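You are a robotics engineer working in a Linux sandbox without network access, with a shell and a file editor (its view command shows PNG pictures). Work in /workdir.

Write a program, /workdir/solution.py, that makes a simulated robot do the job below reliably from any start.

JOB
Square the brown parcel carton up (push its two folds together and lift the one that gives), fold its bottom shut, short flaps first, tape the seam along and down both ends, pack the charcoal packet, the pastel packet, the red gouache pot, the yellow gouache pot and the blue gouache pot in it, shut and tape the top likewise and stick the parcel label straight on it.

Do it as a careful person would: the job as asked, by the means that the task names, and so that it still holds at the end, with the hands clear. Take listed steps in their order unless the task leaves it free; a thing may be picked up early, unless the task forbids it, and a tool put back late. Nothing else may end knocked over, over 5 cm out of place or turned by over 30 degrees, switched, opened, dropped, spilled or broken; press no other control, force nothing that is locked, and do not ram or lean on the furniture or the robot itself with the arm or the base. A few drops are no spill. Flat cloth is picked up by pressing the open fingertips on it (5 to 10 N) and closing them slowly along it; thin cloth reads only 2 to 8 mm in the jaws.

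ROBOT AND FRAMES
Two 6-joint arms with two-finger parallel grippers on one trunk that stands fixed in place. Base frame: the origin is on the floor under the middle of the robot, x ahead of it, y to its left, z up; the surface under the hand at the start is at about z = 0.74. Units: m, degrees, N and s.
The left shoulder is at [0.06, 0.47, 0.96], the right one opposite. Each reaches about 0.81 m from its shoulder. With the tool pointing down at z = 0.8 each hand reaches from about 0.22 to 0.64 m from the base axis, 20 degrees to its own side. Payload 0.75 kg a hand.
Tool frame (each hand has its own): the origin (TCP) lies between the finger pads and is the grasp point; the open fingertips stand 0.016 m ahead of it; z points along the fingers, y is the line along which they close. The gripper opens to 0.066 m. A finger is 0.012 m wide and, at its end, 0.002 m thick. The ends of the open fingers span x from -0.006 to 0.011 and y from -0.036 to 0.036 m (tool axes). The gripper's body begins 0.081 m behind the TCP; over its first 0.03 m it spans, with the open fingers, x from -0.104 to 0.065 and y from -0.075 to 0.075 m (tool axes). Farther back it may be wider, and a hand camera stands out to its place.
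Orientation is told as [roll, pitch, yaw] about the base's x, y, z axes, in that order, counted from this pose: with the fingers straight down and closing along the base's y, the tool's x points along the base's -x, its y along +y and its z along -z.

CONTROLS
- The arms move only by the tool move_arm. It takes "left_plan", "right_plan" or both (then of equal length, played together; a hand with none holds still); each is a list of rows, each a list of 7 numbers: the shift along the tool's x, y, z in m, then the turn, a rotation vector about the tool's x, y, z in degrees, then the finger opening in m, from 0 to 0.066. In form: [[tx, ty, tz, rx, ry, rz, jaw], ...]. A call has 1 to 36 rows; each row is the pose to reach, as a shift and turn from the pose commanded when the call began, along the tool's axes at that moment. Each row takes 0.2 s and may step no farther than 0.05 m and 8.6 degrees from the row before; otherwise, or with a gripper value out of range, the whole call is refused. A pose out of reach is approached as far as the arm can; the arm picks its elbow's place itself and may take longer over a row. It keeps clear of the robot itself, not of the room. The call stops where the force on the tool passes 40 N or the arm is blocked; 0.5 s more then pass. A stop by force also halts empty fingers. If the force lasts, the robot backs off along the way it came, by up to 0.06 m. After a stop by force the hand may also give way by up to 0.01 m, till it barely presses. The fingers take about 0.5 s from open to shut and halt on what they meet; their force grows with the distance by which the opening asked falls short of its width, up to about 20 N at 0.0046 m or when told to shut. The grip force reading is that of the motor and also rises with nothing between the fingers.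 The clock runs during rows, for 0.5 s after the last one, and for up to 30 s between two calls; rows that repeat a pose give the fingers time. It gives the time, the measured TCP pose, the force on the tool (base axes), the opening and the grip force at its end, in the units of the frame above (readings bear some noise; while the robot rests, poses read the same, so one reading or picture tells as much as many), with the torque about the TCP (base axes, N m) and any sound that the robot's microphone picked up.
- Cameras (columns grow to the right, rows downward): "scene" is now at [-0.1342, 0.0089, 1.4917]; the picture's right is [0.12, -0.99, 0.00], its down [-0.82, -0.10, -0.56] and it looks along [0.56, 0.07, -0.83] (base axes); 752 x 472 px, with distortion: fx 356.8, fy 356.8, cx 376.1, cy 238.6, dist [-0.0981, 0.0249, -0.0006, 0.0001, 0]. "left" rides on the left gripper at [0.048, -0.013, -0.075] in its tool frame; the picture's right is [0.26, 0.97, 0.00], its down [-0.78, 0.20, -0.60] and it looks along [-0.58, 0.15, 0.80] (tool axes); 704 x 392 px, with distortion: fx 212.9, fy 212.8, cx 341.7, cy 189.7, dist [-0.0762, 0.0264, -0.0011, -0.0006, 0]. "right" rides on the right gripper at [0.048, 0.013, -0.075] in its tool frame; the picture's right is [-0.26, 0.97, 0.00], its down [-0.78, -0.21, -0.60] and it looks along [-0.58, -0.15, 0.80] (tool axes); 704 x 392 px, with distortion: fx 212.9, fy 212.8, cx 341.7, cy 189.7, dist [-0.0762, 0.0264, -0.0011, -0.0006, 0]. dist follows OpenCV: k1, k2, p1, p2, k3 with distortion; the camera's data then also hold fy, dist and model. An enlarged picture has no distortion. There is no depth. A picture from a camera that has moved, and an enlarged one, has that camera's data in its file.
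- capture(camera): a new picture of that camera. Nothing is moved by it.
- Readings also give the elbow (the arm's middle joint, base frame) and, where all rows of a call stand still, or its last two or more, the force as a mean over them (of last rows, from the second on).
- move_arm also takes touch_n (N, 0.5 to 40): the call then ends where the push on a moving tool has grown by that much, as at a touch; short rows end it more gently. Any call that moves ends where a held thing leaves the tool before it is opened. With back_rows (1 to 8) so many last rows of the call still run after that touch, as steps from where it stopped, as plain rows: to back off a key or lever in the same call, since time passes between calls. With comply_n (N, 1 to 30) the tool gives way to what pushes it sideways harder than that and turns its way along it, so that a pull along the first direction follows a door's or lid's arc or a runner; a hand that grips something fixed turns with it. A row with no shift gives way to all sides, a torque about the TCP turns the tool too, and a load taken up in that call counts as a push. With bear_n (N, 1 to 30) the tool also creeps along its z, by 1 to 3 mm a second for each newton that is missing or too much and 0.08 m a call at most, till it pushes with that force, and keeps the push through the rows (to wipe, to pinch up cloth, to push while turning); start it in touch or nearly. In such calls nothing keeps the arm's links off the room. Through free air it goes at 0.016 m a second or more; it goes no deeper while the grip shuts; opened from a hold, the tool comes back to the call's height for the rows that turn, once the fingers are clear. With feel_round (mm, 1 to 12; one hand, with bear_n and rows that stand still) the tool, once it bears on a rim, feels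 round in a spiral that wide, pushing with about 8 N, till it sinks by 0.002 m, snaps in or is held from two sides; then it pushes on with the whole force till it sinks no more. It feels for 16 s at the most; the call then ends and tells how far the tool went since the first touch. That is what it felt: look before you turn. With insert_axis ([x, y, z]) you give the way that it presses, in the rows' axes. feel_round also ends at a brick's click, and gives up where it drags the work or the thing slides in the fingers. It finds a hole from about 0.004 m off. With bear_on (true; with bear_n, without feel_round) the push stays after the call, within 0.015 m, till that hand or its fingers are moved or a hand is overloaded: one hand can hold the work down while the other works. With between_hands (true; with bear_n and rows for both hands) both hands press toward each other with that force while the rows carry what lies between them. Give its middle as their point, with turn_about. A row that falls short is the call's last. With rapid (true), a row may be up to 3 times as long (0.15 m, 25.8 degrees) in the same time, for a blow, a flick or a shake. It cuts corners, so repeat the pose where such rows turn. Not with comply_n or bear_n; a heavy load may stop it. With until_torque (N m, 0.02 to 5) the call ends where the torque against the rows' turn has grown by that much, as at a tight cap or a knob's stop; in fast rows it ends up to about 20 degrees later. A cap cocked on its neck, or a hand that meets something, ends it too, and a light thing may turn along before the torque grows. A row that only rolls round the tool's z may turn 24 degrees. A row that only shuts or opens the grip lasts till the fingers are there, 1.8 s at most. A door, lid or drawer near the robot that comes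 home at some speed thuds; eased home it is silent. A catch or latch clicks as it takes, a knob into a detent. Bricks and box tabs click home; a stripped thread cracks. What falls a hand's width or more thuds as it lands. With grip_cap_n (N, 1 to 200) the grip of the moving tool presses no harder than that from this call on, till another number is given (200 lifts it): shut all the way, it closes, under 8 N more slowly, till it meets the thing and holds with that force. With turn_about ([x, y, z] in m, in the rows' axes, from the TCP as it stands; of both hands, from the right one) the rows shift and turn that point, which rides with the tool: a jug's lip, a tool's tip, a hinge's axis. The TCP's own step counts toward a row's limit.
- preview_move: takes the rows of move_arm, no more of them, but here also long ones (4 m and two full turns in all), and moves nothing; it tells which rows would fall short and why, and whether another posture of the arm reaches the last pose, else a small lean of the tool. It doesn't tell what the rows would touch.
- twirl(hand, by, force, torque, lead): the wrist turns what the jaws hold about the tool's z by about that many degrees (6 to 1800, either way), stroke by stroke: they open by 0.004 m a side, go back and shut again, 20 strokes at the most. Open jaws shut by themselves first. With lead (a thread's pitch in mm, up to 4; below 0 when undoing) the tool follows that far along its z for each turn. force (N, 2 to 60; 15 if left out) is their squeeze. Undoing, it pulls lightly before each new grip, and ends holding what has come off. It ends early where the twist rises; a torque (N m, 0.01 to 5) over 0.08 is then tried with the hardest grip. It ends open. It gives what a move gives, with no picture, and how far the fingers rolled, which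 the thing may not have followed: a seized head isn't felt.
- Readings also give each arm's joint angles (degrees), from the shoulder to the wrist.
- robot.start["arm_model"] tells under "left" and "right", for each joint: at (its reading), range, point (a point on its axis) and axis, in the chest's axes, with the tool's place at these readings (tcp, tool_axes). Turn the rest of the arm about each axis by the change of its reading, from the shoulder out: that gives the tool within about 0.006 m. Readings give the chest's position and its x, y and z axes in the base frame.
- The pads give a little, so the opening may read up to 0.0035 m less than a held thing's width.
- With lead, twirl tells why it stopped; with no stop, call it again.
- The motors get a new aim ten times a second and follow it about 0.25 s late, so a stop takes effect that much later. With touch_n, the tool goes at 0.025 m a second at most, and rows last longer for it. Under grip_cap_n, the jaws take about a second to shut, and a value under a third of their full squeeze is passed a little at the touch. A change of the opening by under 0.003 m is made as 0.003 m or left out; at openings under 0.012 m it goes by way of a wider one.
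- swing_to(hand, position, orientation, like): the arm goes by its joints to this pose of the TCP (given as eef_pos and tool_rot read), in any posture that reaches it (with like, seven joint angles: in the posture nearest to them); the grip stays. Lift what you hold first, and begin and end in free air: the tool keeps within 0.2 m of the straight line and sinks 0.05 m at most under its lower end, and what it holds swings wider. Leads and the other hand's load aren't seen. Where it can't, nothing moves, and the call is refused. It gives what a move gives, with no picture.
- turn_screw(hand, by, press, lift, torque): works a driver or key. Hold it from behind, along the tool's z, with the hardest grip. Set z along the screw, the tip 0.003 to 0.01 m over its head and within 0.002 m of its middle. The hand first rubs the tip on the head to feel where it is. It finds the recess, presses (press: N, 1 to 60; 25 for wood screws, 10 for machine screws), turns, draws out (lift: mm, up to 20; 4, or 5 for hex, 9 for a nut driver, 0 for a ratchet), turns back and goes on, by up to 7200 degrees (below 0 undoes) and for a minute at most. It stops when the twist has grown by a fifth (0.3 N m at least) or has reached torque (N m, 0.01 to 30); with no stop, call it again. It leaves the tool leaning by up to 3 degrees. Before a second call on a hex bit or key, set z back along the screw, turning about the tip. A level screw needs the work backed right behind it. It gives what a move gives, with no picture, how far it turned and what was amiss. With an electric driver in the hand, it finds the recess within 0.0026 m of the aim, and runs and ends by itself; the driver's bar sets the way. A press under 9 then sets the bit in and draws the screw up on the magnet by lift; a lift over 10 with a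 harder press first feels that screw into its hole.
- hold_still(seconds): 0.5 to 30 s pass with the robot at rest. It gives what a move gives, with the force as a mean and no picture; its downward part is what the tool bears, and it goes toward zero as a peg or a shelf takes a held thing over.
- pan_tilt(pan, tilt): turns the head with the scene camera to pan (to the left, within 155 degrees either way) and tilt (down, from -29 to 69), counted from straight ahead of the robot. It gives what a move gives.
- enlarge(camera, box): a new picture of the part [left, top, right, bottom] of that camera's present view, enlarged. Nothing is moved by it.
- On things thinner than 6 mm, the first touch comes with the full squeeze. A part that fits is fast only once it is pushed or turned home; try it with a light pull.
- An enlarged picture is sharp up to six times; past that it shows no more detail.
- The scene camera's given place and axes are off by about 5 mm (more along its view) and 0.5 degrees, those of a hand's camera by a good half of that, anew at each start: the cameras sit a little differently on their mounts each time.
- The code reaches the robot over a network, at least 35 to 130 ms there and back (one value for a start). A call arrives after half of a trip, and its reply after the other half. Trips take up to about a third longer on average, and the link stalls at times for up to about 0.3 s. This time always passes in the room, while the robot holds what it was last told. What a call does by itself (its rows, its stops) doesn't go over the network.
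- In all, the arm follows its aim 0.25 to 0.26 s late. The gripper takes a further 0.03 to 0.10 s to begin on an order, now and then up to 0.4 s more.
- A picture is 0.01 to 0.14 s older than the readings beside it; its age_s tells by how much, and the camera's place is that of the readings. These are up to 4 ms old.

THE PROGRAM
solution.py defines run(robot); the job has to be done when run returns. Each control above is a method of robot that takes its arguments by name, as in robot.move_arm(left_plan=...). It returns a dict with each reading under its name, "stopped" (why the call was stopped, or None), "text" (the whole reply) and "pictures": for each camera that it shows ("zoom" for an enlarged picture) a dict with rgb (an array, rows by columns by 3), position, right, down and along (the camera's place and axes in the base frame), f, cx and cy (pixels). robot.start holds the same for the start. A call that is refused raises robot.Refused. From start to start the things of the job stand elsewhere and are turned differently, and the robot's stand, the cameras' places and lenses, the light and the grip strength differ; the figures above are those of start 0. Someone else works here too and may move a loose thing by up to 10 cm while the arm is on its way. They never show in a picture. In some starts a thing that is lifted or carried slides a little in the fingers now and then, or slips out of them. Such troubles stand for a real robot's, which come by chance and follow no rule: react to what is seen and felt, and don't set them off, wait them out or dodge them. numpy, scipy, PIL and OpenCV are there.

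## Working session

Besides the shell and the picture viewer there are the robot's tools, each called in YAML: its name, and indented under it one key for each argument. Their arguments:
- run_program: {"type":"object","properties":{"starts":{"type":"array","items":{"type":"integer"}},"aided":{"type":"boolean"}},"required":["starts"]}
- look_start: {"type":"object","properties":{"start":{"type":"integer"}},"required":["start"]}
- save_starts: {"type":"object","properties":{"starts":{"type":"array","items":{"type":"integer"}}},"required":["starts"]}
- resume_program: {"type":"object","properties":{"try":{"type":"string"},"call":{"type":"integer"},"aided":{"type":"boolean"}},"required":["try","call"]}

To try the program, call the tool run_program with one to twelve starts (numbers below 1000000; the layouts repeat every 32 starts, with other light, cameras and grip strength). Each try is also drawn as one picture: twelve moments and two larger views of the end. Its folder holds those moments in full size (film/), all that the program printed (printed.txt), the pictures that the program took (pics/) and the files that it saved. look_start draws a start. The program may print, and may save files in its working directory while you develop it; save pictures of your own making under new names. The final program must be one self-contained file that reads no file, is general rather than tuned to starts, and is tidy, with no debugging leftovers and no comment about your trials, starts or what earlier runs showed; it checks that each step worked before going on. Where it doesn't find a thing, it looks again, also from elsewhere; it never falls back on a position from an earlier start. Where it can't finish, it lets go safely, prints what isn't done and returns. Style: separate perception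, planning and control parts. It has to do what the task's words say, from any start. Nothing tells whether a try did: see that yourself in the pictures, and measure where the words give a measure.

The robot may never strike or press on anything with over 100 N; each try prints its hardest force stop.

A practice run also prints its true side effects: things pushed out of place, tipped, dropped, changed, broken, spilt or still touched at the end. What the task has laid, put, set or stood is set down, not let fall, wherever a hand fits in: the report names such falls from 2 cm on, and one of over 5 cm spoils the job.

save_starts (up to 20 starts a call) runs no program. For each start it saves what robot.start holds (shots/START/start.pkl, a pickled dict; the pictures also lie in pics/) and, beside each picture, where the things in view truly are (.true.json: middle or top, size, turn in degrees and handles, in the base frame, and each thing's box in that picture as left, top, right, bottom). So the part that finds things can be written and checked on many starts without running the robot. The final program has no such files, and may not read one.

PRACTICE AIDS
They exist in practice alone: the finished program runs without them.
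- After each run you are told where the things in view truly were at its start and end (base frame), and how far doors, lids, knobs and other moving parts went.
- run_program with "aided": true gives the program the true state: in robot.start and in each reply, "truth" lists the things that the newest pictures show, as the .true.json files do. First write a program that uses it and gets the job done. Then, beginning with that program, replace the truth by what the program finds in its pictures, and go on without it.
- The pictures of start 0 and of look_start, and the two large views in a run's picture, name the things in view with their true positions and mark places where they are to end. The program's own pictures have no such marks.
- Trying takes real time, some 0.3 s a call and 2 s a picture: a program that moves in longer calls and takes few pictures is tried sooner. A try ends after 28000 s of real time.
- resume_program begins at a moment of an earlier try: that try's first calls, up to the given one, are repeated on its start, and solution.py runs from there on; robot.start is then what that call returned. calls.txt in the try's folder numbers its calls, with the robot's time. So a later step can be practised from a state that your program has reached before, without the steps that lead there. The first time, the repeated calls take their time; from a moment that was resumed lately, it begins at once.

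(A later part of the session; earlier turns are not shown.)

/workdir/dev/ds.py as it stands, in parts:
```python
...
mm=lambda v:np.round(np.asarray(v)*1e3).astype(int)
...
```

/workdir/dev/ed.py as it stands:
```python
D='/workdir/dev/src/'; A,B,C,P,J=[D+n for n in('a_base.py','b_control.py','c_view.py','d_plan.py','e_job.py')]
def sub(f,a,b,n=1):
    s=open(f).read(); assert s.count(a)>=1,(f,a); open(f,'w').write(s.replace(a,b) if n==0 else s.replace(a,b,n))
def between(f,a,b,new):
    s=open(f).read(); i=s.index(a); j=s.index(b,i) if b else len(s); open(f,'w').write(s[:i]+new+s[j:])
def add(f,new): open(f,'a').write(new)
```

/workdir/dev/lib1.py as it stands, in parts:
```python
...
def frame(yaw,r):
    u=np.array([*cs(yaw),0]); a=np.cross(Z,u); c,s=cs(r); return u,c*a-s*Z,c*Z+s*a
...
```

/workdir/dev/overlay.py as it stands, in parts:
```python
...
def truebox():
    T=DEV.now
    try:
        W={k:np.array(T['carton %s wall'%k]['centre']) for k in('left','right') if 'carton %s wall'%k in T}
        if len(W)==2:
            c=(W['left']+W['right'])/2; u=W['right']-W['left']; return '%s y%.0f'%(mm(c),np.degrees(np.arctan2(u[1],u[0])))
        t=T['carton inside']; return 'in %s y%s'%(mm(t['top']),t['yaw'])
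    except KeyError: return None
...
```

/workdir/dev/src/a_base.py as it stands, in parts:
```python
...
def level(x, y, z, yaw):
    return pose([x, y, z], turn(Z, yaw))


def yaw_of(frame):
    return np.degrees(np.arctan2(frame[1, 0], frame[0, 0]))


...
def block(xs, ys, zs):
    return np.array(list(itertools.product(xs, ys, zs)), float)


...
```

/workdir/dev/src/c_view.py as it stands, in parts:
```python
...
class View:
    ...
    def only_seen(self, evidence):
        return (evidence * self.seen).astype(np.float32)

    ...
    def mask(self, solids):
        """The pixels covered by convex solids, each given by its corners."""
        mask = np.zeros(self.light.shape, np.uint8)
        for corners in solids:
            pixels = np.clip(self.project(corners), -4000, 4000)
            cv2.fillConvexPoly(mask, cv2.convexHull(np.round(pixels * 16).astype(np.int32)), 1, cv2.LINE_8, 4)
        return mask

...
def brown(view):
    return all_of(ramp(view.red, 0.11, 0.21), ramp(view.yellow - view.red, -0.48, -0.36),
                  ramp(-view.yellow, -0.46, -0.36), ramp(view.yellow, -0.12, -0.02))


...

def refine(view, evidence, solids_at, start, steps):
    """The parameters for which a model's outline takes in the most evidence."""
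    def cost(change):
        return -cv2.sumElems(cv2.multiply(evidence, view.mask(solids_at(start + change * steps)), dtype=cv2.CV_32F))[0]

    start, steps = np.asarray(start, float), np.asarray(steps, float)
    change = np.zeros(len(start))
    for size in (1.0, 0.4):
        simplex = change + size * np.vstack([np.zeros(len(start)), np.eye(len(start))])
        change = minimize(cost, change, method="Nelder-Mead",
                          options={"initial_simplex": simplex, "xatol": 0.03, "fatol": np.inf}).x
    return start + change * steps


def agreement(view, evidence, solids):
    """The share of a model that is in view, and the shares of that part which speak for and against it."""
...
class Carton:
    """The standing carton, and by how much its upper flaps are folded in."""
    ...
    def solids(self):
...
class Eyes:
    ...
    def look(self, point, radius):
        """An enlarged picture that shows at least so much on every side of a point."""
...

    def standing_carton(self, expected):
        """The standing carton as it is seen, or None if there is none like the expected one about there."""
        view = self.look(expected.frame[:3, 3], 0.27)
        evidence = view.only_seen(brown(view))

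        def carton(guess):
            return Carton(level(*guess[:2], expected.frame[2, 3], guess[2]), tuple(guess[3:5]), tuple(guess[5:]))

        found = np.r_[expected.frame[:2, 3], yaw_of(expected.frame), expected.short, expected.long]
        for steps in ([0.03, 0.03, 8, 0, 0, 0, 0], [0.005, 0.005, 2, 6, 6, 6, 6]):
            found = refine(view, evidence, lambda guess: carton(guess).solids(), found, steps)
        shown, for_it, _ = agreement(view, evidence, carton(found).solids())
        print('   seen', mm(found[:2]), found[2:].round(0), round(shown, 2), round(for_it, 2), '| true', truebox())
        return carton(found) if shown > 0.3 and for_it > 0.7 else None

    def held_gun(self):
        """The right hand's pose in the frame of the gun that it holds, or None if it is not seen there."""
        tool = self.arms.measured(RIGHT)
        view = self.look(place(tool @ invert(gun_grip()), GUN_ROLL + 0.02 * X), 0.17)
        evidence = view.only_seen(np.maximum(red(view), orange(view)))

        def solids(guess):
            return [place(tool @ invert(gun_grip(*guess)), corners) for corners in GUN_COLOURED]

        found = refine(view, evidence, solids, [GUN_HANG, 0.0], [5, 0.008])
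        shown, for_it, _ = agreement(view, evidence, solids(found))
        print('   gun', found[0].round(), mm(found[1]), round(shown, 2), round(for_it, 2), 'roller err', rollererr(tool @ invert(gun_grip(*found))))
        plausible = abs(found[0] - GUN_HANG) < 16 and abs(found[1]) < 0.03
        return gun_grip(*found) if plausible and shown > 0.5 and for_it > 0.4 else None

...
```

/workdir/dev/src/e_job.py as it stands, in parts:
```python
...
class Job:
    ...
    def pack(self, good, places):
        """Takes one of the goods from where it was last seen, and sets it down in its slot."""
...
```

View /workdir/runs/058_start5/film.png

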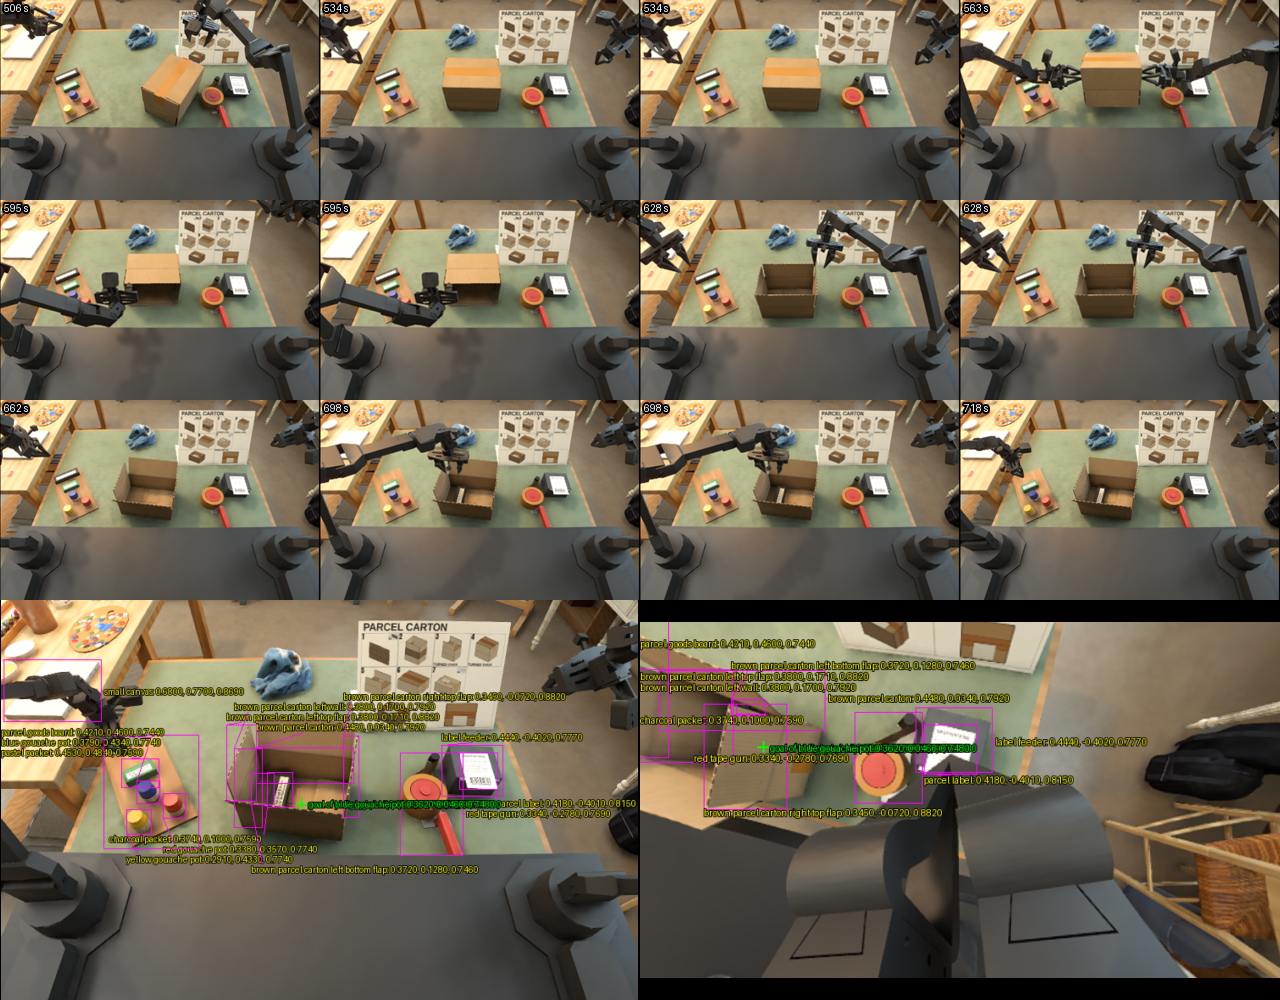

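```bash
cd /workdir/dev
python3 - <<'E'
from ed import *
# perception: wider search for the standing carton
between(C,"    def standing_carton(","    def held_gun(",'''    def standing_carton(self, expected):
        """The standing carton as it is seen, or None if there is none like the expected one about there."""
        view = self.look(expected.frame[:3, 3], 0.3)
        evidence = view.only_seen(brown(view))

        def carton(guess):
            return Carton(level(*guess[:2], expected.frame[2, 3], guess[2]), expected.short, tuple(guess[3:]))

        start = np.r_[expected.frame[:2, 3], yaw_of(expected.frame), expected.long]
        bend = 6 * (max(expected.long) < 60)
        found = best_of(view, evidence, lambda guess: carton(guess).solids(), start)
        for steps in ([0.02, 0.02, 8, 0, 0], [0.005, 0.005, 2, bend, bend]):
            found = refine(view, evidence, lambda guess: carton(guess).solids(), found, steps)
        shown, for_it, _ = agreement(view, evidence, carton(found).solids())
        print('   seen', mm(found[:2]), found[2:].round(0), round(shown, 2), round(for_it, 2), '| true', truebox())
        return carton(found) if shown > 0.3 and for_it > 0.7 else None

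''')
sub(C,'''def refine(view, evidence, solids_at, start, steps):
    """The parameters for which a model's outline takes in the most evidence."""
    def cost(change):
        return -cv2.sumElems(cv2.multiply(evidence, view.mask(solids_at(start + change * steps)), dtype=cv2.CV_32F))[0]
''','''def taken_in(view, evidence, solids):
    return cv2.sumElems(cv2.multiply(evidence, view.mask(solids), dtype=cv2.CV_32F))[0]


def best_of(view, evidence, solids_at, start):
    """Roughly where a large thing is that may have been moved; the parameters begin with its x, y and yaw."""
    changes = block(np.linspace(-0.09, 0.09, 7), np.linspace(-0.09, 0.09, 7), (-15, 0, 15))
    guesses = start + np.pad(changes, ((0, 0), (0, len(start) - 3)))
    return max(guesses, key=lambda guess: taken_in(view, evidence, solids_at(guess)))


def refine(view, evidence, solids_at, start, steps):
    """The parameters for which a model's outline takes in the most evidence."""
    def cost(change):
        return -taken_in(view, evidence, solids_at(start + change * steps))
''')
E
grep -n "def pack" -A32 src/e_job.py | head -5; python3 - <<'E'
import pickle,numpy as np,sys
sys.path.insert(0,'/workdir/dev')
print(open('/workdir/dev/ds.py').read())
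E
```

```text
255:    def pack(self, good, places):
256-        """Takes one of the goods from where it was last seen, and sets it down in its slot."""
257-        arms, grip, carton = self.arms, goods_grip(good), self.carton.frame
258-        others = [frame for other, frame in places.items() if other is not good]
259-        way_in = [frame @ grip for frame in into_slot(good, carton)]
import sys,glob,pickle,cv2,numpy as np,os
sys.dont_write_bytecode=True
for f in sorted(glob.glob('/workdir/dev/src/*.py')): exec(compile(open(f).read(),f,'exec'))
np.set_printoptions(precision=3,suppress=True,linewidth=200)
mm=lambda v:np.round(np.asarray(v)*1e3).astype(int)
def folders(run): return sorted(glob.glob('/workdir/runs/%03d_*'%run),key=lambda d:int(d.split('start')[-1]))
def shots(run,tag=None,start=None):
    out=[]
    for d in folders(run):
        st=int(d.split('start')[-1])
        if start is not None and st not in np.atleast_1d(start) or not os.path.exists(d+'/shots.pkl'): continue
        for s in pickle.load(open(d+'/shots.pkl','rb')):
            if tag is None or s['tag'].startswith(tag):
                s['pic']['rgb']=cv2.imdecode(s['pic']['rgb'],1); s['start']=st; s['run']=run; out.append(s)
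    return out
def tile(ims,cols,scale=1,labels=None,out='/workdir/dev/a.png'):
    h,w=ims[0].shape[:2]; w,h=int(w*scale),int(h*scale); I=[]
    for i,im in enumerate(ims):
        im=cv2.resize(np.ascontiguousarray(im[:,:,::-1] if im.ndim==3 else np.dstack([im]*3)),(w,h),interpolation=cv2.INTER_AREA)
        if labels: cv2.putText(im,str(labels[i]),(3,14),0,.5,(0,0,0),3); cv2.putText(im,str(labels[i]),(3,14),0,.5,(0,255,255),1)
        I.append(im)
    I+=[np.zeros_like(I[0])]*(-len(I)%cols); cv2.imwrite(out,np.vstack([np.hstack(I[i:i+cols]) for i in range(0,len(I),cols)]))
def sheet(S,cols,scale): tile([s['pic']['rgb'] for s in S],cols,scale,['%d %s %d'%(s['start'],s['tag'],s['n']) for s in S])
def proj(c,P):
    P=np.atleast_2d(P)-c['position']; z=P@c['along']; x=P@c['right']/z; y=P@c['down']/z
    k1,k2,p1,p2,k3=c.get('dist',[0]*5); r=x*x+y*y; g=1+k1*r+k2*r*r
    return np.column_stack([c['f']*(x*g+2*p1*x*y+p2*(r+2*x*x))+c['cx'],c.get('fy',c['f'])*(y*g+p1*(r+2*y*y)+2*p2*x*y)+c['cy']])
def onz(c,uv,z):
    uv=np.atleast_2d(np.asarray(uv,float)); K=np.array([[c['f'],0,c['cx']],[0,c.get('fy',c['f']),c['cy']],[0,0,1]])
    n=cv2.undistortPointsIter(uv.reshape(-1,1,2),K,np.asarray(c.get('dist',np.zeros(5)),float),None,None,(3,40,1e-8)).reshape(-1,2)
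    d=n[:,:1]*c['right']+n[:,1:]*c['down']+c['along']; return c['position']+d*((z-c['position'][2])/d[:,2:])
def cuboid(t):
    s=np.array(t['size'])/2; return place(level(*t['centre'],t['yaw']),np.array(list(itertools.product(*[(-x,x) for x in s]))))
def nudged(c,v):
    R=Rotation.from_rotvec(v[3:]).as_matrix(); return {**c,'position':c['position']+v[:3],**{k:R@c[k] for k in('right','down','along')}}
def truecam(S):
    """camera correction from truth boxes"""
    obs=[]
    for s in S:
        H,W=s['pic']['rgb'].shape[:2]
        for n,t in s['now'].items():
            if 'box' in t and n in('charcoal packet','pastel packet','parcel label','parcel goods board','label feeder') and min(t['box'][:2])>2 and t['box'][2]<W-3 and t['box'][3]<H-3: obs.append((s['pic'],cuboid(t),np.array(t['box']),n))
    def res(v):
        o=[]
        for c,P,b,n in obs: p=proj(nudged(c,v),P); o.append(np.r_[p.min(0),p.max(0)]-b)
        return np.r_[np.ravel(o),v[:3]/.01,v[3:]/.02]
    r=least_squares(res,np.zeros(6),loss='cauchy',x_scale=.005); return r.x,r.fun[:-6].reshape(-1,4),[o[3] for o in obs]
def hue(st,run):
    v=View(shots(run,'flat',st)[0]['pic']); P=np.array([[x,y,.74] for x in np.arange(.55,.66,.02) for y in np.arange(-.05,.25,.02)])
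    return np.median(v.sample(v.red,P)),np.median(v.sample(v.yellow,P))
g8=lambda e:np.clip(128+127*e,0,255).astype(np.uint8)
def draw(im,v,solids,c=(0,255,255)):
    for s in solids: cv2.polylines(im,[cv2.convexHull(v.project(s).round().astype(np.int32))],True,c,1)
    return im
```

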